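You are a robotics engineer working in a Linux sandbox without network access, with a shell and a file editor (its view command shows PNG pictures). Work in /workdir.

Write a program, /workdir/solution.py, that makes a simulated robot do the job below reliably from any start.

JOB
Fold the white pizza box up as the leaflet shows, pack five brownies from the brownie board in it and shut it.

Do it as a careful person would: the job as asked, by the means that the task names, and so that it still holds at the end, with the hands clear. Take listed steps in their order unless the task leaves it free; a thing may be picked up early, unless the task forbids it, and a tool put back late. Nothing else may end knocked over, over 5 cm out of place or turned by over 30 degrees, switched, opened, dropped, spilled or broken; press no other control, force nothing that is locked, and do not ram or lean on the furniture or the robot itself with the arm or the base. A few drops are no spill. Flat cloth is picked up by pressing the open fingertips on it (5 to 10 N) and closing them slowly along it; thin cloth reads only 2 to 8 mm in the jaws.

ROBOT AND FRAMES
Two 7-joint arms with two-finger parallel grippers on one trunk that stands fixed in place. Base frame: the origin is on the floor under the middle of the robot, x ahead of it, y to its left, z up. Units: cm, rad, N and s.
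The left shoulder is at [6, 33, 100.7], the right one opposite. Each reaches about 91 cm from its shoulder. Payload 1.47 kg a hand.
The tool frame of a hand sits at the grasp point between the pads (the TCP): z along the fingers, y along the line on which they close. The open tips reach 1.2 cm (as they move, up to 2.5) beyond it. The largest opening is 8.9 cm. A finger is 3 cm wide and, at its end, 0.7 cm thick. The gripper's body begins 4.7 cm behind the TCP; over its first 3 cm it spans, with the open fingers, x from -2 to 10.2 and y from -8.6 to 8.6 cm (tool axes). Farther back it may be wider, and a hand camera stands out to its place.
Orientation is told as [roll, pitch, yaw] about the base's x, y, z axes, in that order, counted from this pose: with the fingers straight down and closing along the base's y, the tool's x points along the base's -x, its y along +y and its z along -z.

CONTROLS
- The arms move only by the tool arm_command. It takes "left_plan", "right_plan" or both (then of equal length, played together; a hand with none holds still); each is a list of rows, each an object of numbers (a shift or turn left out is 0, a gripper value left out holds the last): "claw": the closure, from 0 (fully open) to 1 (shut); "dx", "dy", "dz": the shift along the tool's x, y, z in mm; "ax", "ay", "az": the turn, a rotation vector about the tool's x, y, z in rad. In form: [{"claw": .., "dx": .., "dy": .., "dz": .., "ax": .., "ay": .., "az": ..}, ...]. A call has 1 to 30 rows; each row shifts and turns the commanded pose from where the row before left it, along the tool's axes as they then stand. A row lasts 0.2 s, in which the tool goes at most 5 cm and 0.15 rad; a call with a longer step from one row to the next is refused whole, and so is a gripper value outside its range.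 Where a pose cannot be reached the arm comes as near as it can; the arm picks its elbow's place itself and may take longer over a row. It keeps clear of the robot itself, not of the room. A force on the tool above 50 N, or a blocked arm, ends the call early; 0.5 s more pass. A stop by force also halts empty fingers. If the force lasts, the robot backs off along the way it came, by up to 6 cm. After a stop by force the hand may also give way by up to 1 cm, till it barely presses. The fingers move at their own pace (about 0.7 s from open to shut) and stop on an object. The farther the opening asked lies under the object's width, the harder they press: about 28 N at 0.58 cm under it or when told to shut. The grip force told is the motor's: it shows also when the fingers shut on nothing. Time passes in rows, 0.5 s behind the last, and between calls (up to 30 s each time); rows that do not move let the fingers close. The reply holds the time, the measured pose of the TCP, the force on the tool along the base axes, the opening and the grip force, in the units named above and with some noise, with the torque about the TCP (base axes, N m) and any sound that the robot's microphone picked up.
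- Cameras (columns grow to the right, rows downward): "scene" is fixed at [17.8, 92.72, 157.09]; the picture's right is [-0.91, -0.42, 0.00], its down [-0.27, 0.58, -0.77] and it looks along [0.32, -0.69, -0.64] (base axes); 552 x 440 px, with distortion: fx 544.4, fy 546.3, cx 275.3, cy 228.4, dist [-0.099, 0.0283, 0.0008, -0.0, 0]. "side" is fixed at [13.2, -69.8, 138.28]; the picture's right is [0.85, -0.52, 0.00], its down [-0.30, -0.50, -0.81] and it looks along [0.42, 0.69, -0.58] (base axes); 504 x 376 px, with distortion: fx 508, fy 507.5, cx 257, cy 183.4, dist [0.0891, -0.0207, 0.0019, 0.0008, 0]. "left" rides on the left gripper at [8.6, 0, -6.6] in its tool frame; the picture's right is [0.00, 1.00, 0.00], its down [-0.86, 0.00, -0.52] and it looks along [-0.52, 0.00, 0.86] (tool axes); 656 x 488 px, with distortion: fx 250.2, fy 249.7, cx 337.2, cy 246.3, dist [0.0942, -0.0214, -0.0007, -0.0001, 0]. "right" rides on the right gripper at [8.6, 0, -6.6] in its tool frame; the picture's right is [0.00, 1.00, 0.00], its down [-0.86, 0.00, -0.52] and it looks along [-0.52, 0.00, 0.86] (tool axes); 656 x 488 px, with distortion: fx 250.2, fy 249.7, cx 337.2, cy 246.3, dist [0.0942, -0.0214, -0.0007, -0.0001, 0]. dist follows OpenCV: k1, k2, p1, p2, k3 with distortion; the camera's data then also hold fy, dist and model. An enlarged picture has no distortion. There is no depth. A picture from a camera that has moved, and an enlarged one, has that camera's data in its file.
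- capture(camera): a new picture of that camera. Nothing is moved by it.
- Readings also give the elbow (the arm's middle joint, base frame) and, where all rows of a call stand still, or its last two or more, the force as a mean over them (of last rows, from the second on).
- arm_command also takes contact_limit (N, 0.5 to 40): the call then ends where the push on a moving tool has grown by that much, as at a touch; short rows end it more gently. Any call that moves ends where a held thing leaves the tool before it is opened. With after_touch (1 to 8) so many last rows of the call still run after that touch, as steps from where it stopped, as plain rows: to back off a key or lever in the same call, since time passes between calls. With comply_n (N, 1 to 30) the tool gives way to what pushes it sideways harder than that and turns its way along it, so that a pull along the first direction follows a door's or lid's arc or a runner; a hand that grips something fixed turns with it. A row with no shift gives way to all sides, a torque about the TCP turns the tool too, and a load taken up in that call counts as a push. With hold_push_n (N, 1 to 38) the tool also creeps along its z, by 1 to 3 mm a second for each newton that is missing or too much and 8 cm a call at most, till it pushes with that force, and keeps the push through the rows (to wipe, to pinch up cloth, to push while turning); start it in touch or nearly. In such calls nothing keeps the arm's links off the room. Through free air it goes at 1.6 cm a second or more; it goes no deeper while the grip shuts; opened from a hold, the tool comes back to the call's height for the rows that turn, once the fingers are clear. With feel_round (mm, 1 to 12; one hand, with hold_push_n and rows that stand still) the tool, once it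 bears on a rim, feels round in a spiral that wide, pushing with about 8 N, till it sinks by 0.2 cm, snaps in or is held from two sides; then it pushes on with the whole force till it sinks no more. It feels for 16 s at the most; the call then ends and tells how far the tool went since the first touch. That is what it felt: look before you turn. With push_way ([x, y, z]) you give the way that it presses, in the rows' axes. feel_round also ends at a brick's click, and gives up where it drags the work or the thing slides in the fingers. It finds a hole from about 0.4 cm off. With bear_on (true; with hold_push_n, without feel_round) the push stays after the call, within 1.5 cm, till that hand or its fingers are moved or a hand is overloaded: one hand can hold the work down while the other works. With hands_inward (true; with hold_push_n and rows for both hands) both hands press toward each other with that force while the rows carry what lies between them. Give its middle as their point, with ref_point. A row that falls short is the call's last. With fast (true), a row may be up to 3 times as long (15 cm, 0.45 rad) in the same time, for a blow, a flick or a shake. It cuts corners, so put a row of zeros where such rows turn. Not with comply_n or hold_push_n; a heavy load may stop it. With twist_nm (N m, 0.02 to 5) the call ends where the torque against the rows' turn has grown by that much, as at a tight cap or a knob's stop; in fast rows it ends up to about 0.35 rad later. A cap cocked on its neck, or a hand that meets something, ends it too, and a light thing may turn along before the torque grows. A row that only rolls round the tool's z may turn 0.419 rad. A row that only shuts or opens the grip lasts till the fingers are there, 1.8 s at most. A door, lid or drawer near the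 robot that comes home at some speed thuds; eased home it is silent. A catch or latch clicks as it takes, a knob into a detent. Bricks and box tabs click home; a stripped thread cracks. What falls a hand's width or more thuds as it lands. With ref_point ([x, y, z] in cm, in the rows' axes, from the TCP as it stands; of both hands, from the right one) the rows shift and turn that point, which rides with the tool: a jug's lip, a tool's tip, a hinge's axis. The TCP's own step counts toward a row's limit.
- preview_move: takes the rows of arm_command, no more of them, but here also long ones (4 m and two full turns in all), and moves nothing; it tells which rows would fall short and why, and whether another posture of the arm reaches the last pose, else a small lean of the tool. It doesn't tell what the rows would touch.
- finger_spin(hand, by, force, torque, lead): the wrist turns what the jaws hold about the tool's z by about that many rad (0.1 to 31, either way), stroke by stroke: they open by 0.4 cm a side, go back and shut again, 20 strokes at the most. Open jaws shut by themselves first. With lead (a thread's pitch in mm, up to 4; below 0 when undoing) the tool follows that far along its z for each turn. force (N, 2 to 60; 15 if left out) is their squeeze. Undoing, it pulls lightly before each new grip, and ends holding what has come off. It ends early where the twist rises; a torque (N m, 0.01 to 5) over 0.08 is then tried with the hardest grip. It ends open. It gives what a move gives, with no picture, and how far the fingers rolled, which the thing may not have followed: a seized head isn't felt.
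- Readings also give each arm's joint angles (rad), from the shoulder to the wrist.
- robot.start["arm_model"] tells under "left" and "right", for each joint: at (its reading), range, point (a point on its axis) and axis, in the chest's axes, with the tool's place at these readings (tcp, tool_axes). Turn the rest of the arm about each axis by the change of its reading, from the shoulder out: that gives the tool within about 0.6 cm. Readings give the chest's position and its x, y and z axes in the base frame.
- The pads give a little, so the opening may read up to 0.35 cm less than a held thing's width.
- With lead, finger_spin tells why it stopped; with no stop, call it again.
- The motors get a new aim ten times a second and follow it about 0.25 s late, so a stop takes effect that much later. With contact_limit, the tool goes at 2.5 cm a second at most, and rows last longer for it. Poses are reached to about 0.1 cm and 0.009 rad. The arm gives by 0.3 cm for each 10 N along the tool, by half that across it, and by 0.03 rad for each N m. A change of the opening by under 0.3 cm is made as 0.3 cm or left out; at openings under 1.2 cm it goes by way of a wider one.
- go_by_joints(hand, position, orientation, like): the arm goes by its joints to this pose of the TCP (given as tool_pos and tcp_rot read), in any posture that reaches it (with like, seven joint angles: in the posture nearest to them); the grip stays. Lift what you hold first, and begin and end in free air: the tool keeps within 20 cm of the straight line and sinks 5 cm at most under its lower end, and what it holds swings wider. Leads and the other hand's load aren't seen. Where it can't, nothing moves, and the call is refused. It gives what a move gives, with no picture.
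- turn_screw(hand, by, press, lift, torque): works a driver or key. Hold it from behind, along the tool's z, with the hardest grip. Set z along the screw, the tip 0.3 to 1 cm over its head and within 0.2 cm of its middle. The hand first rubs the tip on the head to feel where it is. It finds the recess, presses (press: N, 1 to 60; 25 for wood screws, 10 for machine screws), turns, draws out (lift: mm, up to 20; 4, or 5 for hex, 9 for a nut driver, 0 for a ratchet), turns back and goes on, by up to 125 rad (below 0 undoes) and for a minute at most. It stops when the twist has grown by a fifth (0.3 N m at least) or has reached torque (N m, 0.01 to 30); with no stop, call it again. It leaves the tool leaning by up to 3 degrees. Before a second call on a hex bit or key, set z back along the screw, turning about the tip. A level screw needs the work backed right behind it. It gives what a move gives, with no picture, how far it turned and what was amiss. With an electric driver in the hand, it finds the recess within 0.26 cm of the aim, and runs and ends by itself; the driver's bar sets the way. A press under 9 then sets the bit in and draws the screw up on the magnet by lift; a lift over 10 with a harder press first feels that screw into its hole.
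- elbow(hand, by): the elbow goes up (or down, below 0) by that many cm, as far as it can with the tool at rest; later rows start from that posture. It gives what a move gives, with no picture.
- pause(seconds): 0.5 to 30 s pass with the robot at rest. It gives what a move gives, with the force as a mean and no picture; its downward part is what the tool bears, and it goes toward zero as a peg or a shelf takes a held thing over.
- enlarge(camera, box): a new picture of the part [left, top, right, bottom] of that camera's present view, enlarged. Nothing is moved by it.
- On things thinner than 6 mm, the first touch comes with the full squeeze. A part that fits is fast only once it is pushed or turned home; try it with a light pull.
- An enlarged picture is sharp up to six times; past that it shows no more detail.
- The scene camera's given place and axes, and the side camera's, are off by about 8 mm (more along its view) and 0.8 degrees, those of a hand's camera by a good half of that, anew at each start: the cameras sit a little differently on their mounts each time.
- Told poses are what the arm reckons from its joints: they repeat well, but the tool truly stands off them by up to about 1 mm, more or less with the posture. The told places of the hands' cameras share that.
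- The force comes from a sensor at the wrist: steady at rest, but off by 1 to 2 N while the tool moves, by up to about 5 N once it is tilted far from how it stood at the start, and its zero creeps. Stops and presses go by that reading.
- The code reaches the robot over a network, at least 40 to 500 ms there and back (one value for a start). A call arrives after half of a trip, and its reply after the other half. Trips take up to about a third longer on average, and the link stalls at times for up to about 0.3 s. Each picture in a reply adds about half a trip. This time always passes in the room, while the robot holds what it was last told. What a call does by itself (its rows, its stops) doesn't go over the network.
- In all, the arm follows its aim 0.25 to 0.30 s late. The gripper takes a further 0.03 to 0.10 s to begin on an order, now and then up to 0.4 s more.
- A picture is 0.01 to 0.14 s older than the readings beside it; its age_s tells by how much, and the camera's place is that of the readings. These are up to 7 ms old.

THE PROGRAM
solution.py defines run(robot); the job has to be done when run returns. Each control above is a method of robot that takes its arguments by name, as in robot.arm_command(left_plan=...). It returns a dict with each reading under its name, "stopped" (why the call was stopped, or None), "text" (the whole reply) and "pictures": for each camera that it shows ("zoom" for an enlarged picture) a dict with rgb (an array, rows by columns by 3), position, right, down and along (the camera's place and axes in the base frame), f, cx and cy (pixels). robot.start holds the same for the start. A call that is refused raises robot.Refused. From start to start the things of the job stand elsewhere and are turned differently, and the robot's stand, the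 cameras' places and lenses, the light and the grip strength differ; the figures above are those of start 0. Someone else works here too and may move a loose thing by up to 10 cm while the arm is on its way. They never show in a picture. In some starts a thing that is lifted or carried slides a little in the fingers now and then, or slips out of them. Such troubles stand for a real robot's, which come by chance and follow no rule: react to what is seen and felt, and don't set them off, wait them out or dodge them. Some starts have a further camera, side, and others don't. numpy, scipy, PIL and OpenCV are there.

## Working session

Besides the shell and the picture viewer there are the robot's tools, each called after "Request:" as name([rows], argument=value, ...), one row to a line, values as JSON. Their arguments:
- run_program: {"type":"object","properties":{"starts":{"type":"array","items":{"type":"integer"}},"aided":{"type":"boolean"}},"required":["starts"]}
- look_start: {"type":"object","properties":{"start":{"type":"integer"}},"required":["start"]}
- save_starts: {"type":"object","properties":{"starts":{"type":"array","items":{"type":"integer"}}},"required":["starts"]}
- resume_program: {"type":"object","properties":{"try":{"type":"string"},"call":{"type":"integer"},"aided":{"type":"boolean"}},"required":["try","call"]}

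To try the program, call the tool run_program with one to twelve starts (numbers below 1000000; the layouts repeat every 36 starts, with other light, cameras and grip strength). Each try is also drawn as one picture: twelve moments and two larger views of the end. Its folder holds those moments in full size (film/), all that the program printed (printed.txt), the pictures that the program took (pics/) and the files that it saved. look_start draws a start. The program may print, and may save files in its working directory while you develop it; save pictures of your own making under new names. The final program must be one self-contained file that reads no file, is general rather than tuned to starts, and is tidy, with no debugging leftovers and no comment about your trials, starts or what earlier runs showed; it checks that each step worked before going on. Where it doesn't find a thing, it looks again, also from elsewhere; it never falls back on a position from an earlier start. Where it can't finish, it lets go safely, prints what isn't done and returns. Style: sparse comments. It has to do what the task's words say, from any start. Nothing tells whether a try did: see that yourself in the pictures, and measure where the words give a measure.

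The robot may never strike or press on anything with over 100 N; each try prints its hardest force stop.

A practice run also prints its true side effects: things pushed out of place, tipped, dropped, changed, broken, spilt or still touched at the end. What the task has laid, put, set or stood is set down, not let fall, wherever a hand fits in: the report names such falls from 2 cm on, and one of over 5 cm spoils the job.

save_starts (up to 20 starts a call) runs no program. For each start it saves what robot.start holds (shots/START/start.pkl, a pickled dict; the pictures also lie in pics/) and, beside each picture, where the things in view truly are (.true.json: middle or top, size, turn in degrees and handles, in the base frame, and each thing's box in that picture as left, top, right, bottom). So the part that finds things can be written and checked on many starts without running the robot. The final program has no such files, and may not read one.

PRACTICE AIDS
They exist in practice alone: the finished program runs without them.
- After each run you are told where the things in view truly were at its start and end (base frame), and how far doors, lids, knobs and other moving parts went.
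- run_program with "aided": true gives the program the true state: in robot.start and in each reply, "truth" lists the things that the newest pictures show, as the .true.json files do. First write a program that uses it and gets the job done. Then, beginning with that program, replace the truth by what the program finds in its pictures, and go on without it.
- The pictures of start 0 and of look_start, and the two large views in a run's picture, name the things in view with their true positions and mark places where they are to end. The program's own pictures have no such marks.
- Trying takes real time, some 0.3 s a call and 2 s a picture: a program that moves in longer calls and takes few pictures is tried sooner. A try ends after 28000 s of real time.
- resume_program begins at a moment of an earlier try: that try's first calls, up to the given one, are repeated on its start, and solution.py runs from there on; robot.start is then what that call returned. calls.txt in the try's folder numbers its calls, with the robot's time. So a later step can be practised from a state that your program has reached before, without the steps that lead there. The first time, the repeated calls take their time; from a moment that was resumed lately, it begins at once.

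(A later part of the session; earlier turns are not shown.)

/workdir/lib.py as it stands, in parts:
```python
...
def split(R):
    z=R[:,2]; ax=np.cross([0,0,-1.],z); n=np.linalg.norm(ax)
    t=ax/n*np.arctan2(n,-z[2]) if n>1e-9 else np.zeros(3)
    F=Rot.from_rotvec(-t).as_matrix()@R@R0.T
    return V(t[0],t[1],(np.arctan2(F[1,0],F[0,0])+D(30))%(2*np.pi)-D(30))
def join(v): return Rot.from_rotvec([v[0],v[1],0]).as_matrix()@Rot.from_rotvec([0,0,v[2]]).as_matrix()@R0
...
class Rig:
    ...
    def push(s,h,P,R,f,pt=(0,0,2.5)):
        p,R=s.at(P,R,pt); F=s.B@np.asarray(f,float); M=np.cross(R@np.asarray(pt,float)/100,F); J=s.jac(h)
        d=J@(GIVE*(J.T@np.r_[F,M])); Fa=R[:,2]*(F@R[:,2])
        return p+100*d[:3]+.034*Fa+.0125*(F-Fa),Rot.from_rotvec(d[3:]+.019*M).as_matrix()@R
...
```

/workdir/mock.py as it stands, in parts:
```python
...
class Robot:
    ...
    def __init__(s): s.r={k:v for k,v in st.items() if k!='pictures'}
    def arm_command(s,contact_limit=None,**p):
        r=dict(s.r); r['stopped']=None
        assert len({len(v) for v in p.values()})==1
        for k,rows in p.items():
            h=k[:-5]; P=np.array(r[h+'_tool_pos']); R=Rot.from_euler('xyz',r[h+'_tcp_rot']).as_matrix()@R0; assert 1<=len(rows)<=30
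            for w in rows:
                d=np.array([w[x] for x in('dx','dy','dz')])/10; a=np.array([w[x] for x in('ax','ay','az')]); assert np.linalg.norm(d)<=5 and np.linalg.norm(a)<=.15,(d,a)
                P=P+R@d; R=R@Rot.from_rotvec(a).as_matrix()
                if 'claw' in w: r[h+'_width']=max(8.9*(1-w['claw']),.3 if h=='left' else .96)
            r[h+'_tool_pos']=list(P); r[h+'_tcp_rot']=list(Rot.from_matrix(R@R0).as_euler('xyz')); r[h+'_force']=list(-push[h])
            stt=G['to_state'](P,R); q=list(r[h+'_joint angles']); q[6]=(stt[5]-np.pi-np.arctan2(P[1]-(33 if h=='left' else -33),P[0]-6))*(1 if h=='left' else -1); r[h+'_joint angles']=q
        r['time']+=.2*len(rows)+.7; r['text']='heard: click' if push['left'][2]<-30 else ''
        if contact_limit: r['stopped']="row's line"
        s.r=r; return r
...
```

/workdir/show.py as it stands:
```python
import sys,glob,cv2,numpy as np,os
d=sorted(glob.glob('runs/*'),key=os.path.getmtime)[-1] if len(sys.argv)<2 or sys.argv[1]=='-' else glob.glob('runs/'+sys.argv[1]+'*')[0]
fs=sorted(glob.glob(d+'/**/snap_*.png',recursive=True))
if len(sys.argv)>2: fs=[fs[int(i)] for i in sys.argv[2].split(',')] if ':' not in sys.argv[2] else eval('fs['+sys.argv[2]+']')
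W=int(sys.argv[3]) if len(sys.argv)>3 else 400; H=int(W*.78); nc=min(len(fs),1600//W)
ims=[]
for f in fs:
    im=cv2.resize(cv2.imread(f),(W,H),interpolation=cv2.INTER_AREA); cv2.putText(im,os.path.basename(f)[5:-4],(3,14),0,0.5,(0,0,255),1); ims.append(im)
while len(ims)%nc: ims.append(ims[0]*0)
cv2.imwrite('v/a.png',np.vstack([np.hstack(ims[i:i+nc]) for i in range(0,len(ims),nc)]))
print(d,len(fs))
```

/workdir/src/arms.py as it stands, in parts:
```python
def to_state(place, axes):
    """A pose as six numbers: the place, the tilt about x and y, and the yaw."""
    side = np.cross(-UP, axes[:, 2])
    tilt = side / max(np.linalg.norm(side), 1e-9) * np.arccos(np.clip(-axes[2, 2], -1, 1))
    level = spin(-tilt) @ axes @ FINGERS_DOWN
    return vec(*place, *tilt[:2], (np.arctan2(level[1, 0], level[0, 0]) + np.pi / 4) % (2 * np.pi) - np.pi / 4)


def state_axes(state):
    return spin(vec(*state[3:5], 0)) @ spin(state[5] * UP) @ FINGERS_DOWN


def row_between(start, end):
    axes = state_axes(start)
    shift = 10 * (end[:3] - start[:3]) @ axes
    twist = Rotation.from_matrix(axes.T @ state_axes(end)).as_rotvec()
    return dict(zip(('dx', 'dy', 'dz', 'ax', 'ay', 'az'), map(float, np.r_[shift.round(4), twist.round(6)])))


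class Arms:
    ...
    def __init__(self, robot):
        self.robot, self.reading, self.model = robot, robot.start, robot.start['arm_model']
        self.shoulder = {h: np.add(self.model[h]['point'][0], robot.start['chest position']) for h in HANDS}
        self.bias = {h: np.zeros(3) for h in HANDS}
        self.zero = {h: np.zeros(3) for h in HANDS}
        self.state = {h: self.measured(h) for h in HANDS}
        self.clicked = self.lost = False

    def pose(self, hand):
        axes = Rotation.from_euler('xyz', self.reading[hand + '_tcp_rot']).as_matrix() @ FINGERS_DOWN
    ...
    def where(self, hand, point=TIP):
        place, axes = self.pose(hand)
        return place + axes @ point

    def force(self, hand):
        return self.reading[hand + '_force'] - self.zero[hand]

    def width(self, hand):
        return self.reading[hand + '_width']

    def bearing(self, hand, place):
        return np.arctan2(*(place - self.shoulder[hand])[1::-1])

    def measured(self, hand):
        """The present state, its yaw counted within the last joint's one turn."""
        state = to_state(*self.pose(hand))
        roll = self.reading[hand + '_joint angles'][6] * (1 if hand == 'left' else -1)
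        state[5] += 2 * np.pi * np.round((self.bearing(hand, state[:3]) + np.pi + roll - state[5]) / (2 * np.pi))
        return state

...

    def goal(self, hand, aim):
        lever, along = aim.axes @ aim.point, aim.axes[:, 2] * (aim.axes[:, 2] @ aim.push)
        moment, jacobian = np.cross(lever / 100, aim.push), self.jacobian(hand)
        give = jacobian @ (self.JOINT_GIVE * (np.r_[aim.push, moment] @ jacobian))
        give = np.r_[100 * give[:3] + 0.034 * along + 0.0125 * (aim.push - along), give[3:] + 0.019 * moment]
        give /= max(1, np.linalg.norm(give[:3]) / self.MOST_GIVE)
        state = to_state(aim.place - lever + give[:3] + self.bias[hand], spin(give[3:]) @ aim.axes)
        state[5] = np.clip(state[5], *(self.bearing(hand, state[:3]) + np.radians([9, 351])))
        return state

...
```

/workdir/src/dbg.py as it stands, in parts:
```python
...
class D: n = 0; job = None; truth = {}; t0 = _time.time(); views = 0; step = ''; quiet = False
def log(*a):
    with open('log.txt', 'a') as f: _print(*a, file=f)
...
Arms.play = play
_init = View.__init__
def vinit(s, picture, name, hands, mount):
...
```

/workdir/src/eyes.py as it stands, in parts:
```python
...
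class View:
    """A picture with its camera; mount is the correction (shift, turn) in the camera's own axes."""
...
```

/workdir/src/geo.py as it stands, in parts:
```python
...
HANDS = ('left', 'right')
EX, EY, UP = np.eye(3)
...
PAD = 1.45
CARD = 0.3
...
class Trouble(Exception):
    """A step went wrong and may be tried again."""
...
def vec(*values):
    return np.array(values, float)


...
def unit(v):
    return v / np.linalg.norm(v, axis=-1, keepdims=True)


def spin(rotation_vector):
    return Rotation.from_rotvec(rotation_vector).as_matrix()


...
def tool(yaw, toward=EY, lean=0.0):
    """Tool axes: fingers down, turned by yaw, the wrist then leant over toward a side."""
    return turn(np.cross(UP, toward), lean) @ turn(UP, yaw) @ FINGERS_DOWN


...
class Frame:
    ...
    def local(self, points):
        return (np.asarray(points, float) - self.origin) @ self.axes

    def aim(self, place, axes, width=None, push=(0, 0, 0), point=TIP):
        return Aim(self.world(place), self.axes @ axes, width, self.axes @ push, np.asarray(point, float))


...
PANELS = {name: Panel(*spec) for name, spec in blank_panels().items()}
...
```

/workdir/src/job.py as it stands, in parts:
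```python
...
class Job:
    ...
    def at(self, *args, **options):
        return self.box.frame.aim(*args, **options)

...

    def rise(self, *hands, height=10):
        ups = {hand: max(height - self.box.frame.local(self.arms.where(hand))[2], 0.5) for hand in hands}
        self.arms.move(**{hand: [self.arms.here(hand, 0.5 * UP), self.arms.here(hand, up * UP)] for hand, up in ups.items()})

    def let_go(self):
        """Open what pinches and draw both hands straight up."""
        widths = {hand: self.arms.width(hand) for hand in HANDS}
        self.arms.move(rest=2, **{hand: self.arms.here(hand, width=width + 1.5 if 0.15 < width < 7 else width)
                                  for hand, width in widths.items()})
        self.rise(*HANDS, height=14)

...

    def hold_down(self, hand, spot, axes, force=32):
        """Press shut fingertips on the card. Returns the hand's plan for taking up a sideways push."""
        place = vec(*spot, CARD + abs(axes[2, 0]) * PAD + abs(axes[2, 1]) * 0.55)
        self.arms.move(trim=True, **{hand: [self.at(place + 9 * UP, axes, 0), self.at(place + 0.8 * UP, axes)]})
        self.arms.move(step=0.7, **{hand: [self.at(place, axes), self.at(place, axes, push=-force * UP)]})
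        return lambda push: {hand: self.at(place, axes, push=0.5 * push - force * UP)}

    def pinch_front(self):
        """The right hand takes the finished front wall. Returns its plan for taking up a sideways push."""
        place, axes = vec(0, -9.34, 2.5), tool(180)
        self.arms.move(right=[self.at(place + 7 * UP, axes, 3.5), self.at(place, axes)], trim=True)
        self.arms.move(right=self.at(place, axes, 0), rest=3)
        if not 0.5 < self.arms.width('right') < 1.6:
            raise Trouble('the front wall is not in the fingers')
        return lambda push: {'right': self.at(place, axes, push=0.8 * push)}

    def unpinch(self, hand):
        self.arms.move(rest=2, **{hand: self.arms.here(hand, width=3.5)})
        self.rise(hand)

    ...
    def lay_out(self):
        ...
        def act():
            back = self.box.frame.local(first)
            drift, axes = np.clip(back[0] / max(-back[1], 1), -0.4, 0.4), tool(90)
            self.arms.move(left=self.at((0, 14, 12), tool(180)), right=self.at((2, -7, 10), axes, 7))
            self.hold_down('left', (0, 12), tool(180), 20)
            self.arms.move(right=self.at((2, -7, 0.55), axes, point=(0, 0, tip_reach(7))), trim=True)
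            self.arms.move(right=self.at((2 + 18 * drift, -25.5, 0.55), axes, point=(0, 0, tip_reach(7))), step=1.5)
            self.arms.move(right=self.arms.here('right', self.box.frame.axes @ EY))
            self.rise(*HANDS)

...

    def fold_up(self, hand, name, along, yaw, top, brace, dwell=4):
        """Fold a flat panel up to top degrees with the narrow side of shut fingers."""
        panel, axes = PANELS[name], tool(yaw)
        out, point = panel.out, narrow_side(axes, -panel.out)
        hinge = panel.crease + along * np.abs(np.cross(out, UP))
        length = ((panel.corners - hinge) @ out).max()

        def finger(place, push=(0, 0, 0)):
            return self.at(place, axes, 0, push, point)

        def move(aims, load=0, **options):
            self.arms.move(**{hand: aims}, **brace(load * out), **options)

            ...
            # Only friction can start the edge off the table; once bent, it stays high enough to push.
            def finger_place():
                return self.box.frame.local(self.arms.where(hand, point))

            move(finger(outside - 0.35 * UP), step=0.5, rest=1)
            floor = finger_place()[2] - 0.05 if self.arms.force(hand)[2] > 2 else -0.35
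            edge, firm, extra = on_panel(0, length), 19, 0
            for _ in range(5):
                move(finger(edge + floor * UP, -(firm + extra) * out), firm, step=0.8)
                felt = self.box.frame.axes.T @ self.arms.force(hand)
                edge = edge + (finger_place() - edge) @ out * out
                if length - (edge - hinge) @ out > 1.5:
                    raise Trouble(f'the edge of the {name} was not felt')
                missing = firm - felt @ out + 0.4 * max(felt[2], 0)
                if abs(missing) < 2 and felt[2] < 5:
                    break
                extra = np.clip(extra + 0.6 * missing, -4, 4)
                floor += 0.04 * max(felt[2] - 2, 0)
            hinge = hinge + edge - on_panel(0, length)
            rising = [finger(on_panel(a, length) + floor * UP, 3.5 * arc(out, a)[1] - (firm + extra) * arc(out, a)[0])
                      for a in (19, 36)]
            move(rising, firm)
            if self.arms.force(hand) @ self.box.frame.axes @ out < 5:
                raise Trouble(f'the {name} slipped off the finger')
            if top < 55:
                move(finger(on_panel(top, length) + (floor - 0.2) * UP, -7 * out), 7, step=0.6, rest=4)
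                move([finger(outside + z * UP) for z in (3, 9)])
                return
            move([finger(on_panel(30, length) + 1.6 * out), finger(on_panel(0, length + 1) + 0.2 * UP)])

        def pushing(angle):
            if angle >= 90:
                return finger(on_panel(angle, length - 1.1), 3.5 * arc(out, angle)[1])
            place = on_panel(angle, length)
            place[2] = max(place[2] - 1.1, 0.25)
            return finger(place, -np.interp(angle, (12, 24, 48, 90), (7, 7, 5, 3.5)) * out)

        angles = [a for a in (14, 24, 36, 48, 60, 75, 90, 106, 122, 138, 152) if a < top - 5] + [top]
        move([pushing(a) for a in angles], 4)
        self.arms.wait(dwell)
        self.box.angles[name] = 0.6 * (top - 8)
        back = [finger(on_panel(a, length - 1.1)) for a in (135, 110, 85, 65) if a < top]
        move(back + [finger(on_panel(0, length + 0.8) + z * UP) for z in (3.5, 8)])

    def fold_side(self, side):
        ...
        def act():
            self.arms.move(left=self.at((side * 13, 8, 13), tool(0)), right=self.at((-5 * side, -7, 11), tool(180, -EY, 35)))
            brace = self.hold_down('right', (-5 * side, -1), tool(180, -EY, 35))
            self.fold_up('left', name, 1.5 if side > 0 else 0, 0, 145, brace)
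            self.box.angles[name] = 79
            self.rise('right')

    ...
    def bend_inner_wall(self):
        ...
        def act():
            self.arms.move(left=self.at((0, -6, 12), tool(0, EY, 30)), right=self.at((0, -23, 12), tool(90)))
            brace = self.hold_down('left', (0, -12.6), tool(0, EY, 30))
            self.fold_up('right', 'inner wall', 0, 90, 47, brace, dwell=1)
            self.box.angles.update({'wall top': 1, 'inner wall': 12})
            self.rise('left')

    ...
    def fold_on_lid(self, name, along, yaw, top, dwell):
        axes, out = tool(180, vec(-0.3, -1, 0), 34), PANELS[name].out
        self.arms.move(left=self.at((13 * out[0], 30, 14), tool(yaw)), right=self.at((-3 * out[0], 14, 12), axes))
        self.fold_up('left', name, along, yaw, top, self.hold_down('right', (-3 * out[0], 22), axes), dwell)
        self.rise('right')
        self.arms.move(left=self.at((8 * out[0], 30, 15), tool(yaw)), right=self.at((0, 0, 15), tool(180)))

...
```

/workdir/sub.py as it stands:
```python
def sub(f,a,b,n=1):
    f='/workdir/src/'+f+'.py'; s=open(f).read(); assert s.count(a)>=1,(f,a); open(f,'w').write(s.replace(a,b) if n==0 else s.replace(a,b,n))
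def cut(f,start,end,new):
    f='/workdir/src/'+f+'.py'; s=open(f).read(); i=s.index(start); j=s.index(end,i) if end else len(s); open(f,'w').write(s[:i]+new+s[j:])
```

Request:
resume_program(try="061_start13", call=122, aided=true)

```text
start 13: the program ran to its end; ended at 534 s after 185 calls; force stops 1, the hardest at 50 N; side effects: none; picture: runs/062_start13/film.png
truly, at the start (base frame, cm): white pizza box middle [64.8, -1.0, 74.2], turned -3.0 degrees; brownie middle [64.7, -25.4, 76.1], turned 71.0 degrees; white pizza box inside top [64.8, -0.8, 74.3], turned -3.0 degrees; brownie middle [79.5, -34.5, 76.0], turned 69.0 degrees; brownie middle [74.0, -24.7, 76.1], turned 73.0 degrees; brownie middle [71.5, -31.7, 76.0], turned 67.0 degrees; brownie middle [82.0, -27.5, 76.1], turned 76.0 degrees; white pizza box left side middle [53.1, -0.5, 74.2], turned to -0.0 degrees (shut 90.0, open 0.0); white pizza box left back ear middle [53.6, 11.7, 74.2], turned to 0.0 degrees (shut 90.0, open 0.0); white pizza box left front ear middle [52.5, -12.7, 74.2], turned to -0.0 degrees (shut 90.0, open 0.0); white pizza box inner wall middle [63.9, -19.0, 74.1], turned to -0.0 degrees (shut 90.0, open 0.0); white pizza box wall top middle [64.1, -16.1, 74.2], turned to -0.0 degrees (shut 90.0, open 0.0); brownie board middle [72.7, -28.2, 74.7], turned 71.0 degrees; white pizza box left lid wing middle [55.2, 23.7, 74.2], turned to 0.0 degrees (shut 90.0, open 0.0); white pizza box back wall middle [65.3, 11.2, 74.2], turned to 0.0 degrees (shut 90.0, open 0.0); white pizza box front wall middle [64.2, -13.2, 74.2], turned to 0.0 degrees (shut 90.0, open 0.0)
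truly, at the end (base frame, cm): white pizza box middle [55.2, 0.6, 74.1], turned -6.0 degrees; brownie middle [60.4, 3.9, 75.2], turned 84.0 degrees; white pizza box inside top [55.3, 0.7, 74.3], turned -6.0 degrees; brownie middle [57.5, -2.8, 75.2], turned -6.0 degrees; brownie middle [79.0, -33.6, 75.9], turned 68.0 degrees; brownie middle [81.5, -26.7, 75.9], turned 75.0 degrees; brownie middle [64.3, -24.4, 75.9], turned 70.0 degrees; white pizza box right lid wing middle [66.4, 22.6, 80.3], turned to 90.0 degrees (shut 90.0, open 0.0); white pizza box lid middle [57.8, 23.8, 78.3], turned to -1.2 degrees (shut 90.0, open 0.0); white pizza box left lid wing middle [49.2, 24.5, 80.3], turned to 92.0 degrees (shut 90.0, open 0.0); white pizza box lid flap middle [58.9, 33.4, 82.7], turned to 48.4 degrees (shut 90.0, open 0.0); white pizza box right back ear middle [62.5, 9.2, 76.7], turned to 89.0 degrees (shut 90.0, open 0.0); white pizza box back wall middle [56.6, 12.6, 74.9], turned to 17.5 degrees (shut 90.0, open 0.0); white pizza box left back ear middle [50.0, 10.5, 76.8], turned to 90.4 degrees (shut 90.0, open 0.0); brownie board middle [72.2, -27.3, 74.5], turned 70.0 degrees; white pizza box right side middle [64.4, -0.4, 76.7], turned to 89.6 degrees (shut 90.0, open 0.0)
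truly, parts that move: white pizza box left side turns from 90 (shut) to 0 (open) degrees: -0 at the start, -2.1 to 138 on the way, 88.9 at the end; white pizza box left back ear turns from 90 (shut) to 0 (open) degrees: 0 at the start, -7.1 to 156.6 on the way, 90.4 at the end; white pizza box left front ear turns from 90 (shut) to 0 (open) degrees: -0 at the start, -7.1 to 147.3 on the way, 89.6 at the end; white pizza box inner wall turns from 90 (shut) to 0 (open) degrees: -0 at the start, -0.1 to 108.5 on the way, 97.5 at the end; white pizza box wall top turns from 90 (shut) to 0 (open) degrees: -0 at the start, -0 to 97.2 on the way, 81.6 at the end; white pizza box left lid wing turns from 90 (shut) to 0 (open) degrees: 0 at the start, -3 to 157.5 on the way, 92 at the end; white pizza box back wall turns from 90 (shut) to 0 (open) degrees: 0 at the start, -0.3 to 17.5 on the way, 17.5 at the end; white pizza box front wall turns from 90 (shut) to 0 (open) degrees: 0 at the start, 0 to 90.6 on the way, 89.5 at the end
fold the flap up: stopped in row 1 (right hand): the force on the tool passed its limit at 50 N (the readings are from after the stop)
fold the near wing up: the near wing slipped off the finger
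fold the near wing up: the near wing slipped off the finger
fold the near wing up: the near wing slipped off the finger
Stopped: could not pack five brownies. Not done: pack five brownies, shut the lid
```

```bash
cd /workdir && ./T 062 13 8 150 | cut -d' ' -f1,3-;  ./T 062 13 10 130 | head -9 | cut -d' ' -f1,3-;  ./T 062 13 11 130 | grep -v LOOK | sed -n '4,10p;16,21p;41,50p' | cut -d' ' -f1,3-; ./T 062 13 13 150 | cut -d' ' -f1,3-; ./T 062 13 14 170 | cut -d' ' -f1,3- | head -40
```

```text
== make room for the lid call 122 robot 217s real 325s
[123] r(-0.04 -9.36 2.53) F(-0 -0 -0) w3.47 ffe=90 fs=90 fw=90 iw=98 nfe=90 ns=89 wt=81 
[124] r(0.05 -9.25 2.52) F(0 0 2) w0.97 g28.2  
  BOX MOVED [56.7, 10.0, 74.2] -1.0 -> [56.1, 1.0, 74.2] 0.0
[125] r(-0.32 -18.26 2.52) F(0 0 -0) w0.97 g27.0  
[126] r(0.01 -9.31 2.52) F(0 0 -0) w3.45  
[127] r(0.01 -9.35 9.90) F(-0 0 -0) w3.45  
[128] l(3.21 17.12 17.00) F(1 -1 1) w0.00 r(3.03 -14.87 16.97) F(0 0 -0) w0.00  
 LOOK True 267/325 0.3s at [56.08  1.02 74.05] -0.2 true ([56.1, 1.0, 74.2], 0.0) ffe=90 fs=90 fw=88 iw=96 nfe=90 ns=88 wt=87!81
== flap up call 145 robot 262s real 405s
[146] l(0.08 30.08 13.97) F(0 -0 -0) w0.00 r(0.08 14.01 11.88) F(-0 0 -2) w0.00  
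[147] r(0.00 21.98 1.50) F(-1 0 -2) w0.00  
[148] r(-0.01 22.00 0.53) F(-0 -1 24) w0.00  
[149] l(0.09 29.93 14.06) F(0 -1 -0) w0.00 r(-0.03 22.00 0.69) F(-1 -1 4) w0.00  stopped in row 1 (right hand): the force on t
PRINT the flap up: stopped in row 1 (right hand): the force on the tool passed its limit at 50 N (the readings are from after
[150] l(0.17 30.12 14.08) F(0 -0 -0) w0.00 r(0.22 22.06 0.68) F(-1 -1 3) w0.00  
[151] l(0.26 30.37 14.60) F(-0 -0 -0) w0.00 r(0.42 22.06 13.65) F(0 -0 0) w0.00  
[152] l(3.17 17.26 17.00) F(-0 -0 -1) w0.00 r(3.21 -14.96 16.82) F(0 0 2) w0.00  
[173] r(2.97 21.79 0.41) F(1 -2 22) w0.21 g4.9  
[174] l(-15.39 25.47 0.60) F(-0 -0 0) w0.00 r(2.97 21.79 0.41) F(1 -3 22) w0.21 g9.7  
[175] l(-15.42 25.51 -0.35) F(0 -0 -0) w0.00 r(2.97 21.80 0.41) F(1 -2 22) w0.21 g4.9  
[176] l(-14.16 25.62 -0.24) F(-16 1 1) w0.00 r(3.07 21.77 0.42) F(10 -0 18) w0.21 g4.9 nW=-2 
[177] l(-13.80 25.67 -0.24) F(-16 3 -0) w0.00 r(3.07 21.72 0.43) F(9 -2 18) w0.21 g4.7  
[178] l(-13.69 25.69 -0.28) F(-21 2 0) w0.00 r(3.11 21.72 0.44) F(10 -2 18) w0.16 g4.6  
[179] l(-11.73 25.52 2.27) F(0 0 -0) w0.00 r(2.98 21.75 0.42) F(7 -3 20) w0.16 g4.0 nW=1 
[186] r(2.91 22.03 1.65) F(-0 -0 0) w0.00  
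[187] r(2.99 21.98 0.53) F(0 -2 24) w0.00  
[188] l(-15.42 25.50 0.67) F(0 -0 0) w0.00 r(3.00 21.99 0.54) F(1 0 23) w0.00  
[189] l(-15.43 25.55 -0.34) F(0 -0 -0) w0.00 r(3.00 21.99 0.54) F(1 0 23) w0.00  
[190] l(-14.46 25.54 -0.32) F(-18 0 1) w0.00 r(3.00 21.98 0.55) F(8 0 19) w0.00 nW=-3 
[191] l(-12.74 25.57 2.32) F(-0 0 -0) w0.00 r(3.04 21.93 0.57) F(8 -1 20) w0.00 nW=0 
[213] l(-15.37 25.50 0.70) F(-0 -1 -0) w0.00 r(2.97 21.98 0.52) F(-1 -2 23) w0.00  
[214] l(-15.42 25.48 -0.36) F(0 0 -0) w0.00 r(2.97 21.98 0.52) F(-1 -2 23) w0.00  
[215] l(-14.26 25.59 -0.20) F(-16 2 1) w0.00 r(3.13 21.91 0.51) F(9 -1 19) w0.00  
[216] l(-14.01 25.65 -0.21) F(-18 3 2) w0.00 r(3.25 21.87 0.53) F(10 -1 19) w0.00  
[217] l(-13.25 25.65 1.89) F(-16 2 3) w0.00 r(3.25 21.84 0.52) F(10 -1 19) w0.00 nW=33 
[218] l(-15.13 25.50 0.15) F(0 0 0) w0.00 r(3.25 21.84 0.51) F(2 -2 22) w0.00 nW=11 
[219] l(-6.53 25.46 1.39) F(0 -0 5) w0.00 r(3.34 21.83 0.54) F(6 -0 21) w0.00 nW=157 
[221] l(-14.78 25.49 8.02) F(0 -0 -0) w0.00 r(3.33 21.83 0.53) F(5 0 21) w0.00 nW=92 
[222] r(3.33 21.76 9.95) F(-0 -0 -0) w0.00  
[223] l(-8.04 29.97 14.93) F(0 0 -0) w0.00 r(-0.05 0.07 15.00) F(0 0 1) w0.00  
== back wall up call 243 robot 433s real 649s
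[244] r(-0.07 -9.32 2.61) F(0 -0 1) w3.47  
[245] r(0.00 -9.36 2.59) F(0 -0 1) w0.97 g28.0  
[246] l(-0.02 34.55 1.76) F(0 1 0) w2.99  
[247] l(0.02 34.52 1.78) F(0 -1 0) w0.32 g24.9  
[248] l(0.06 18.81 23.35) F(-0 1 0) w0.32 g25.3 lid=14 
[250] l(0.02 31.28 12.46) F(-0 -0 -1) w0.32 g24.8 flap=50 lid=1 
[251] l(0.08 31.35 12.49) F(0 0 0) w3.47 flap=48 lid=-1 
[252] l(-0.02 33.29 17.44) F(0 0 -0) w3.47  
[253] r(-0.00 -9.38 2.57) F(-0 0 0) w3.45  
[254] r(-0.08 -9.42 10.06) F(-0 0 0) w3.45  
[255] l(3.05 17.10 16.90) F(1 0 -0) w0.00 r(2.92 -14.88 17.13) F(-0 1 0) w0.00  
 LOOK True 277/348 0.6s at [55.16  0.66 74.05] -6.2 true ([55.2, 0.6, 74.1], -6.0) bw=19 fbe=91 ffe=90 fs=90 fW=90 flap=51 fw=90 iw=95 lid=-3 nbe=91 
== pack five brownies call 257 robot 461s real 702s
[258] r(2.43 -3.77 20.04) F(0 -0 0) w0.00 bw=18 
[260] r(6.36 -22.04 20.17) F(0 1 0) w0.00  
[262] r(10.47 -33.63 20.24) F(0 0 1) w0.00  
 LOOK True 222/280 0.3s at [55.14  0.57 74.05] -6.2 true ([55.2, 0.6, 74.1], -6.0) bw=17 fbe=88 ffe=90 fs=90 fW=90 flap=51 fw=89 iw=96 lid=-1 nbe=90 nfe=90 ns=89 nW=92 w
 BROWNIES 0 of 5 0.0s []
 BROWNIES 2 of 5 0.6s [(-0.1, -0.1, 0.1, -3.0), (0.4, -0.1, 0.1, -28.0)]
[264] r(21.29 -22.37 7.20) F(-0 0 0) w5.59  
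 BROWNIES 2 of 5 0.0s [(0.1, -0.1, 0.1, 0.0), (-0.0, -0.0, 0.1, -1.0)]
[266] r(20.91 -22.43 1.33) F(0 0 0) w5.59  
[267] r(20.95 -22.43 1.38) F(0 0 1) w3.68 g2.1  
[268] r(5.11 3.77 6.29) F(0 -0 -0) w3.68 g1.1  
[269] r(5.18 3.78 0.48) F(-0 -0 2) w3.68 g1.7  stopped in row 4 (right hand): the held thing left the tool; the commanded pose is now the
[270] l(3.01 17.25 17.20) F(0 0 -0) w0.00 r(4.99 3.86 0.66) F(0 -0 -0) w3.68 g1.3  
[271] r(5.01 3.83 0.67) F(0 -0 0) w4.83  
[272] r(4.92 3.84 9.38) F(-0 -0 0) w4.83  
[273] r(18.98 -29.47 7.06) F(0 -0 0) w5.57  
 BROWNIES 2 of 5 0.0s [(0.0, -0.0, 0.1, -1.0), (0.1, -0.2, 0.1, -21.0)]
[275] r(19.42 -29.50 1.33) F(-0 0 0) w5.57  
[276] r(19.42 -29.50 1.33) F(-0 0 0) w3.73 g1.5  stopped in row 3 (right hand): the held thing left the tool; the commanded pose is now the
[277] l(3.00 17.24 17.19) F(0 0 0) w0.00 r(19.42 -29.50 1.33) F(-0 0 -0) w3.73 g1.9  
[278] r(3.13 -3.02 6.54) F(0 0 -0) w3.73 g1.1  
[279] r(3.16 -3.07 0.62) F(0 0 -0) w3.73 g1.4  
[280] r(3.09 -2.99 0.65) F(0 0 -0) w4.88  
[281] r(3.10 -2.96 9.12) F(-0 0 -1) w4.88  
[282] r(2.60 -3.75 20.00) F(-0 0 0) w0.00  
[284] r(6.57 -21.91 19.94) F(0 1 -1) w0.00  
[286] r(10.72 -33.62 19.97) F(0 0 -0) w0.00  
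 LOOK True 229/285 0.3s at [55.17  0.58 74.05] -6.3 true ([55.2, 0.6, 74.1], -6.0) bw=16 fbe=89 ffe=90 fs=90 fW=90 flap=51 fw=88 iw=97 nbe=90 nfe=90 ns=89 nW=92 wt=82
 BROWNIES 0 of 5 0.0s []
 BROWNIES 0 of 5 0.6s []
[288] r(2.58 -3.76 19.99) F(0 -0 -0) w0.00  
[290] r(6.57 -21.95 19.88) F(-0 0 -0) w0.00  
[292] r(10.70 -33.47 19.96) F(-0 0 -0) w0.00  
 LOOK True 228/282 0.3s at [55.15  0.68 74.05] -6.1 true ([55.2, 0.6, 74.1], -6.0) bw=16 fbe=90 ffe=90 fs=90 fW=90 flap=51 fw=87 iw=101!98 nbe=91 nfe=90 ns=89 nW=91 wt=8
 BROWNIES 0 of 5 0.0s []
 BROWNIES 0 of 5 0.5s []
[294] r(2.64 -3.86 19.98) F(-0 0 -0) w0.00  
[296] r(6.53 -22.05 19.97) F(-0 0 -0) w0.00  
[298] r(10.70 -33.74 19.91) F(-0 0 -1) w0.00  
```

```bash
cd /workdir && grep -E "^ *(147|148|149|150)\b" runs/062_start13/calls.txt | cut -c1-900; ./T 062 13 10 130 | sed -n '11,24p' | cut -d' ' -f1,3-; ./T 062 13 12 130 | cut -d' ' -f1,3-; grep -n "bear_on\|hold_push" ops.py lib.py e*.py runs/0[0-5]*/solution.py | head -5
```

```text
147 269.4 s arm_command
148 271.3 s arm_command
149 271.9 s arm_command
150 273.2 s arm_command
[155] l(0.13 30.23 14.03) F(0 -0 -0) w0.00 r(0.24 14.02 11.75) F(0 0 0) w0.00  
[156] r(0.43 21.97 1.32) F(0 -0 0) w0.00  
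[157] r(-0.06 21.88 0.40) F(0 -2 23) w0.21 g9.8  
[158] l(0.03 39.97 0.76) F(0 0 -0) w0.00 r(-0.05 21.87 0.41) F(2 0 21) w0.21 g5.4  
[159] l(0.02 39.76 -0.16) F(-2 -1 5) w0.00 r(-0.05 21.87 0.41) F(2 0 21) w0.21 g4.9  
[160] l(0.12 38.82 -0.13) F(1 20 1) w0.00 r(-0.05 21.89 0.41) F(0 -11 25) w0.21 g4.6  
[161] l(0.11 38.05 2.35) F(2 19 9) w0.00 r(-0.06 21.89 0.41) F(1 -10 24) w0.21 g4.1 flap=36 
[162] l(0.01 39.83 0.15) F(-0 -1 0) w0.00 r(-0.05 21.87 0.40) F(1 0 21) w0.21 g7.7 flap=13 
[163] l(0.03 34.44 3.34) F(1 3 -0) w0.00 r(-0.05 21.86 0.41) F(0 -4 23) w0.21 g9.2 flap=94 
[165] l(0.01 39.66 7.99) F(-0 -1 0) w0.00 r(-0.06 21.85 0.41) F(0 -2 22) w0.21 g5.0 flap=48 
[166] r(-0.13 21.85 10.00) F(0 0 -0) w0.00  
[167] l(0.01 30.01 14.95) F(-0 -0 -0) w0.00 r(-0.16 0.01 15.10) F(0 0 1) w0.00  
[168] l(3.05 17.06 16.93) F(0 0 0) w0.00 r(2.84 -14.99 17.20) F(0 0 1) w0.00  
 LOOK True 274/346 0.8s at [55.52  1.11 74.05] -2.3 true ([55.6, 1.0, 74.2], -3.0) fbe=91 ffe=90 fs=90 flap=51 fw=90 iw=95 nbe=91
== far wing up call 226 robot 402s real 603s
[227] l(13.02 29.86 13.94) F(0 0 0) w0.00 r(-3.02 14.03 11.91) F(-0 -0 -0) w0.00  
[228] r(-2.96 21.94 1.54) F(0 0 -0) w0.00  
[229] r(-3.00 21.97 0.50) F(1 -1 25) w0.00  
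[230] l(15.36 25.37 0.61) F(0 0 -0) w0.00 r(-3.00 21.97 0.50) F(1 -1 25) w0.00  
[231] l(15.49 25.48 -0.15) F(0 -1 3) w0.00 r(-3.00 21.97 0.50) F(1 -1 25) w0.00  
[232] l(14.45 25.52 -0.16) F(16 -0 4) w0.00 r(-3.01 21.97 0.49) F(-7 1 25) w0.00  
[233] l(14.40 25.57 -0.16) F(19 1 2) w0.00 r(-3.04 21.97 0.49) F(-9 -2 27) w0.00  
[234] l(13.54 25.95 1.93) F(21 3 4) w0.00 r(-3.30 22.00 0.48) F(-11 -2 27) w0.00 fW=29 
[235] l(15.37 25.51 0.19) F(0 -0 -1) w0.00 r(-3.30 22.00 0.49) F(-2 -2 26) w0.00 fW=9 
[236] l(7.11 25.49 1.50) F(0 -1 5) w0.00 r(-3.29 22.01 0.49) F(-5 -2 26) w0.00 fW=153 
[238] l(15.28 25.52 8.07) F(1 -0 1) w0.00 r(-3.29 22.01 0.49) F(-3 -2 26) w0.00 fW=90 
[239] r(-3.33 21.98 9.90) F(-0 0 -0) w0.00  
[240] l(8.02 30.00 14.94) F(0 -0 -0) w0.00 r(-0.12 -0.02 15.08) F(0 -0 2) w0.00  
[241] l(-2.82 16.06 17.04) F(-0 0 0) w0.00 r(2.83 -14.99 17.17) F(0 0 2) w0.00  
 LOOK True 201/259 1.0s at [55.2   0.66 74.05] -6.1 true ([55.2, 0.6, 74.2], -6.0) fbe=89 ffe=90 fs=89 fW=91 flap=45 fw=91 iw=95 
lib.py:88:            elif s.r['stopped'] or 'hold_push_n' in kw or 'comply_n' in kw: s.cmd[h]=s.pose(h)
lib.py:104:        return s.move(**{h:s.cmd[h]},hold=rows,hold_push_n=n,**kw)
runs/006_start24/solution.py:60:            s.cmd[h]=cur[h] if not (s.r['stopped'] or 'hold_push_n' in kw or 'comply_n' in kw) else s.pose(h)
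runs/006_start24/solution.py:68:        return s.move(**{h:s.cmd[h]},hold=rows,hold_push_n=n,**kw)
runs/006_start24/solution.py:91:    g.press('left',15,bear_on=True)
```

```bash
cd /workdir && python3 - <<'E'
from sub import *
cut('arms',"    def goal(self, hand, aim):","    def move(",'''    def give(self, hand, aim):
        """Shift and turn by which the arm yields to an aim's push."""
        along = aim.axes[:, 2] * (aim.axes[:, 2] @ aim.push)
        moment, jacobian = np.cross(aim.axes @ aim.point / 100, aim.push), self.jacobian(hand)
        give = jacobian @ (self.JOINT_GIVE * (np.r_[aim.push, moment] @ jacobian))
        return np.r_[100 * give[:3] + 0.034 * along + 0.0125 * (aim.push - along), give[3:] + 0.019 * moment]

    def goal(self, hand, aim):
        give = self.give(hand, aim)
        give /= max(1, np.linalg.norm(give[:3]) / self.MOST_GIVE)
        state = to_state(aim.place - aim.axes @ aim.point + give[:3] + self.bias[hand], spin(give[3:]) @ aim.axes)
        state[5] = np.clip(state[5], *(self.bearing(hand, state[:3]) + np.radians([9, 351])))
        return state

    def bear_on(self, hand, aim):
        """Press with an aim's full push, also while the other hand works."""
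        self.move(step=0.7, **{hand: [aim._replace(push=0 * aim.push), aim._replace(push=0.6 * aim.push)]})
        way = unit(self.give(hand, aim)[:3])
        self.bearing_ways[hand] = way
        self.reading = self.robot.arm_command(
            **{hand + '_plan': [{'dz': 0.0}] * 8}, bear_on=True, hold_push_n=float((aim.push - self.zero[hand]) @ way),
            push_way=list(map(float, way @ state_axes(self.state[hand]))))
        if self.reading['stopped']:
            raise Trouble(self.reading['stopped'].split(';')[0])

    def ease_off(self):
        """End what bear_on began."""
        while self.bearing_ways:
            hand, way = self.bearing_ways.popitem()
            row = row_between(self.state[hand], self.state[hand] - np.r_[1.8 * way, 0, 0, 0])
            self.reading = self.robot.arm_command(**{hand + '_plan': [row] * 3 + [{'dz': 0.0}]})
            self.state[hand] = self.measured(hand) + np.r_[self.bias[hand], 0, 0, 0]

''')
sub('arms',"        self.clicked = self.lost = False\n","        self.clicked = self.lost = False\n        self.bearing_ways = {}\n")
cut('job',"    def hold_down(","    def pinch_front(",'''    def hold_down(self, hand, spot, axes, push):
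        """Press shut fingertips on the card."""
        place = vec(*spot, CARD + 0.6 * (abs(axes[2, 0]) * PAD + abs(axes[2, 1]) * 0.55))
        self.arms.move(trim=True, **{hand: [self.at(place + 9 * UP, axes, 0), self.at(place + UP, axes)]})
        self.arms.bear_on(hand, self.at(place, axes, push=push))

''')
cut('job',"    def pinch_front(","    def unpinch(",'''    def pinch_front(self):
        """The right hand takes the finished front wall."""
        place, axes = vec(0, -9.34, 2.5), tool(180)
        self.arms.move(right=[self.at(place + 7 * UP, axes, 3.5), self.at(place, axes)], trim=True)
        self.arms.move(right=self.at(place, axes, 0), rest=3)
        if not 0.5 < self.arms.width('right') < 1.6:
            raise Trouble('the front wall is not in the fingers')

''')
sub('job',"""    def rise(self, *hands, height=10):
""","""    def rise(self, *hands, height=10):
        self.arms.ease_off()
""")
sub('job',"""        widths = {hand: self.arms.width(hand) for hand in HANDS}
""","""        self.arms.ease_off()
        widths = {hand: self.arms.width(hand) for hand in HANDS}
""")
sub('job',"self.hold_down('left', (0, 12), tool(180), 20)","self.hold_down('left', (0, 12), tool(180), -20 * UP)")
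sub('job',"""    def fold_up(self, hand, name, along, yaw, top, brace, dwell=4):
        \"\"\"Fold a flat panel up to top degrees with the narrow side of shut fingers.\"\"\"
        panel, axes = PANELS[name], tool(yaw)
""","""    def fold_up(self, hand, name, along, yaw, top, dwell, spot, holding):
        \"\"\"Fold a flat panel up to top degrees with the narrow side of shut fingers; the other hand holds a spot down.\"\"\"
        panel, axes = PANELS[name], tool(yaw)
        self.hold_down(HANDS[hand == 'left'], spot, holding, 7 * panel.out - 33 * UP)
""")
sub('job',"""        def move(aims, load=0, **options):
            self.arms.move(**{hand: aims}, **brace(load * out), **options)""","""        def move(aims, **options):
            self.arms.move(**{hand: aims}, **options)""")
sub('job',"* out), firm, step=0.8)","* out), step=0.8)")
sub('job',"move(rising, firm)","move(rising)")
sub('job',"-7 * out), 7, step","-7 * out), step")
sub('job',"for a in angles], 4)","for a in angles])")
sub('job',"""            brace = self.hold_down('right', (-5 * side, -1), tool(180, -EY, 35))
            self.fold_up('left', name, 1.5 if side > 0 else 0, 0, 145, brace)""","""            self.fold_up('left', name, 1.5 if side > 0 else 0, 0, 145, 4, (-5 * side, -1), tool(180, -EY, 35))""")
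sub('job',"""            brace = self.hold_down('left', (0, -12.6), tool(0, EY, 30))
            self.fold_up('right', 'inner wall', 0, 90, 47, brace, dwell=1)""","""            self.fold_up('right', 'inner wall', 0, 90, 47, 0, (0, -12.6), tool(0, EY, 30))""")
sub('job',"top, self.hold_down('right', (-3 * out[0], 22), axes), dwell)","top, dwell, (-3 * out[0], 22), axes)")
sub('job',"tool(180, vec(-0.3, -1, 0), 34), PANELS","tool(180, -EY, 32), PANELS")
sub('dbg',"_init = View.__init__","""for _n in ('bear_on', 'ease_off'):
    def _w(s, *a, _f=getattr(Arms, _n), _n=_n):
        n = D.n; _f(s, *a); F = D.job.box.frame; r = s.reading
        if D.n > n: log(f"[{D.n}] {r['time']:.0f}", _n, *[f"{h[0]}({' '.join(f'{v:.2f}' for v in F.local(s.where(h)))}) F({' '.join(f'{v:.0f}' for v in F.axes.T @ s.force(h))}) w{s.width(h):.2f}" for h in HANDS],
            *[l[:300] for l in r['text'].split('\\n') if not (l.startswith(('time:', 'chest ', 'left_', 'right_', 'stops so far')) or 'joints allow' in l)])
    setattr(Arms, _n, _w)
_init = View.__init__""")
E
sed -i 's/def arm_command(s,contact_limit=None,\*\*p):/def arm_command(s,contact_limit=None,bear_on=0,hold_push_n=0,push_way=0,**p):/; s/w\[x\] for x in/w.get(x,0) for x in/g' mock.py
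./M cheat=1 && python3 mock.py | tail -3; ./M cheat=1 from=062_start13:10 last=12; python3 show.py 062 -12,-11,-10 520; ls runs/062_start13/snap_2[5-9]*
```

```text
Tue Dec 29 05:44:08 2026
  1 PRINT The box is folded, holds five brownies and is shut.
  1 == end call 291 robot 475s real 10s
The box is folded, holds five brownies and is shut.
resume 062_start13 call 145
Tue Dec 29 05:44:20 2026
runs/062_start13 3
runs/062_start13/snap_256l.png
runs/062_start13/snap_257r.png
runs/062_start13/snap_259r.png
runs/062_start13/snap_261r.png
runs/062_start13/snap_263r.png
runs/062_start13/snap_265r.png
runs/062_start13/snap_274r.png
runs/062_start13/snap_283r.png
runs/062_start13/snap_285r.png
runs/062_start13/snap_287r.png
runs/062_start13/snap_289r.png
runs/062_start13/snap_291r.png
runs/062_start13/snap_293r.png
runs/062_start13/snap_295r.png
runs/062_start13/snap_297r.png
runs/062_start13/snap_299r.png
```

Request:
resume_program(try="062_start13", call=145, aided=true)

```text
start 13: the program ran to its end; ended at 369 s after 60 calls; force stops 0; side effects: none; picture: runs/063_start13/film.png
truly, at the start (base frame, cm): white pizza box middle [64.8, -1.0, 74.2], turned -3.0 degrees; brownie middle [64.7, -25.4, 76.1], turned 71.0 degrees; white pizza box inside top [64.8, -0.8, 74.3], turned -3.0 degrees; brownie middle [79.5, -34.5, 76.0], turned 69.0 degrees; brownie middle [74.0, -24.7, 76.1], turned 73.0 degrees; brownie middle [71.5, -31.7, 76.0], turned 67.0 degrees; brownie middle [82.0, -27.5, 76.1], turned 76.0 degrees; white pizza box left side middle [53.1, -0.5, 74.2], turned to -0.0 degrees (shut 90.0, open 0.0); white pizza box left back ear middle [53.6, 11.7, 74.2], turned to 0.0 degrees (shut 90.0, open 0.0); white pizza box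 left front ear middle [52.5, -12.7, 74.2], turned to -0.0 degrees (shut 90.0, open 0.0); white pizza box inner wall middle [63.9, -19.0, 74.1], turned to -0.0 degrees (shut 90.0, open 0.0); white pizza box wall top middle [64.1, -16.1, 74.2], turned to -0.0 degrees (shut 90.0, open 0.0); brownie board middle [72.7, -28.2, 74.7], turned 71.0 degrees; white pizza box left lid wing middle [55.2, 23.7, 74.2], turned to 0.0 degrees (shut 90.0, open 0.0); white pizza box back wall middle [65.3, 11.2, 74.2], turned to 0.0 degrees (shut 90.0, open 0.0); white pizza box front wall middle [64.2, -13.2, 74.2], turned to 0.0 degrees (shut 90.0, open 0.0)
truly, at the end (base frame, cm): white pizza box middle [55.8, 1.3, 74.2], turned -2.0 degrees; brownie middle [64.3, -24.4, 75.9], turned 70.0 degrees; white pizza box inside top [55.8, 1.4, 74.3], turned -2.0 degrees; brownie middle [79.0, -33.6, 75.9], turned 68.0 degrees; brownie middle [73.5, -23.9, 75.9], turned 73.0 degrees; brownie middle [71.0, -30.7, 75.9], turned 66.0 degrees; brownie middle [81.5, -26.7, 75.9], turned 75.0 degrees; white pizza box wall top middle [55.5, -8.1, 79.3], turned to 81.3 degrees (shut 90.0, open 0.0); white pizza box front wall middle [55.5, -8.4, 76.7], turned to 89.5 degrees (shut 90.0, open 0.0); white pizza box inner wall middle [55.5, -7.7, 76.8], turned to 97.8 degrees (shut 90.0, open 0.0); white pizza box right front ear middle [61.7, -8.2, 76.7], turned to 89.6 degrees (shut 90.0, open 0.0); white pizza box left back ear middle [49.7, 10.8, 76.8], turned to 90.5 degrees (shut 90.0, open 0.0); white pizza box back wall middle [56.1, 13.5, 74.2], turned to -0.0 degrees (shut 90.0, open 0.0); white pizza box right back ear middle [62.4, 10.4, 76.7], turned to 89.2 degrees (shut 90.0,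 open 0.0); white pizza box lid middle [56.5, 25.2, 74.1], turned to 0.0 degrees (shut 90.0, open 0.0); white pizza box left lid wing middle [45.8, 25.9, 74.2], turned to 0.1 degrees (shut 90.0, open 0.0)
truly, parts that move: white pizza box left side turns from 90 (shut) to 0 (open) degrees: -0 at the start, -0 to 88.8 on the way, 88.8 at the end; white pizza box left back ear turns from 90 (shut) to 0 (open) degrees: 0 at the start, -0.7 to 156.6 on the way, 90.5 at the end; white pizza box left front ear turns from 90 (shut) to 0 (open) degrees: -0 at the start, -0 to 89.6 on the way, 89.6 at the end; white pizza box inner wall turns from 90 (shut) to 0 (open) degrees: -0 at the start, -0 to 99.1 on the way, 97.8 at the end; white pizza box wall top turns from 90 (shut) to 0 (open) degrees: -0 at the start, -0 to 81.5 on the way, 81.3 at the end; white pizza box left lid wing turns from 90 (shut) to 0 (open) degrees: 0 at the start, 0 to 0.1 on the way, 0.1 at the end; white pizza box back wall turns from 90 (shut) to 0 (open) degrees: 0 at the start, -0.3 to 0 on the way, -0 at the end; white pizza box front wall turns from 90 (shut) to 0 (open) degrees: 0 at the start, 0 to 89.7 on the way, 89.5 at the end
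fold the near wing up: stopped in row 8 (right hand): the arm was blocked (hand on something outside)
fold the near wing up: stopped in row 8 (right hand): the arm was blocked (hand on something outside)
fold the near wing up: stopped in row 8 (right hand): the arm was blocked (hand on something outside)
fold the near wing up: stopped in row 8 (right hand): the arm was blocked (hand on something outside)
Stopped: could not fold the near wing up. Not done: near wing up, far wing up, back wall up, pack five brownies, shut the lid
```

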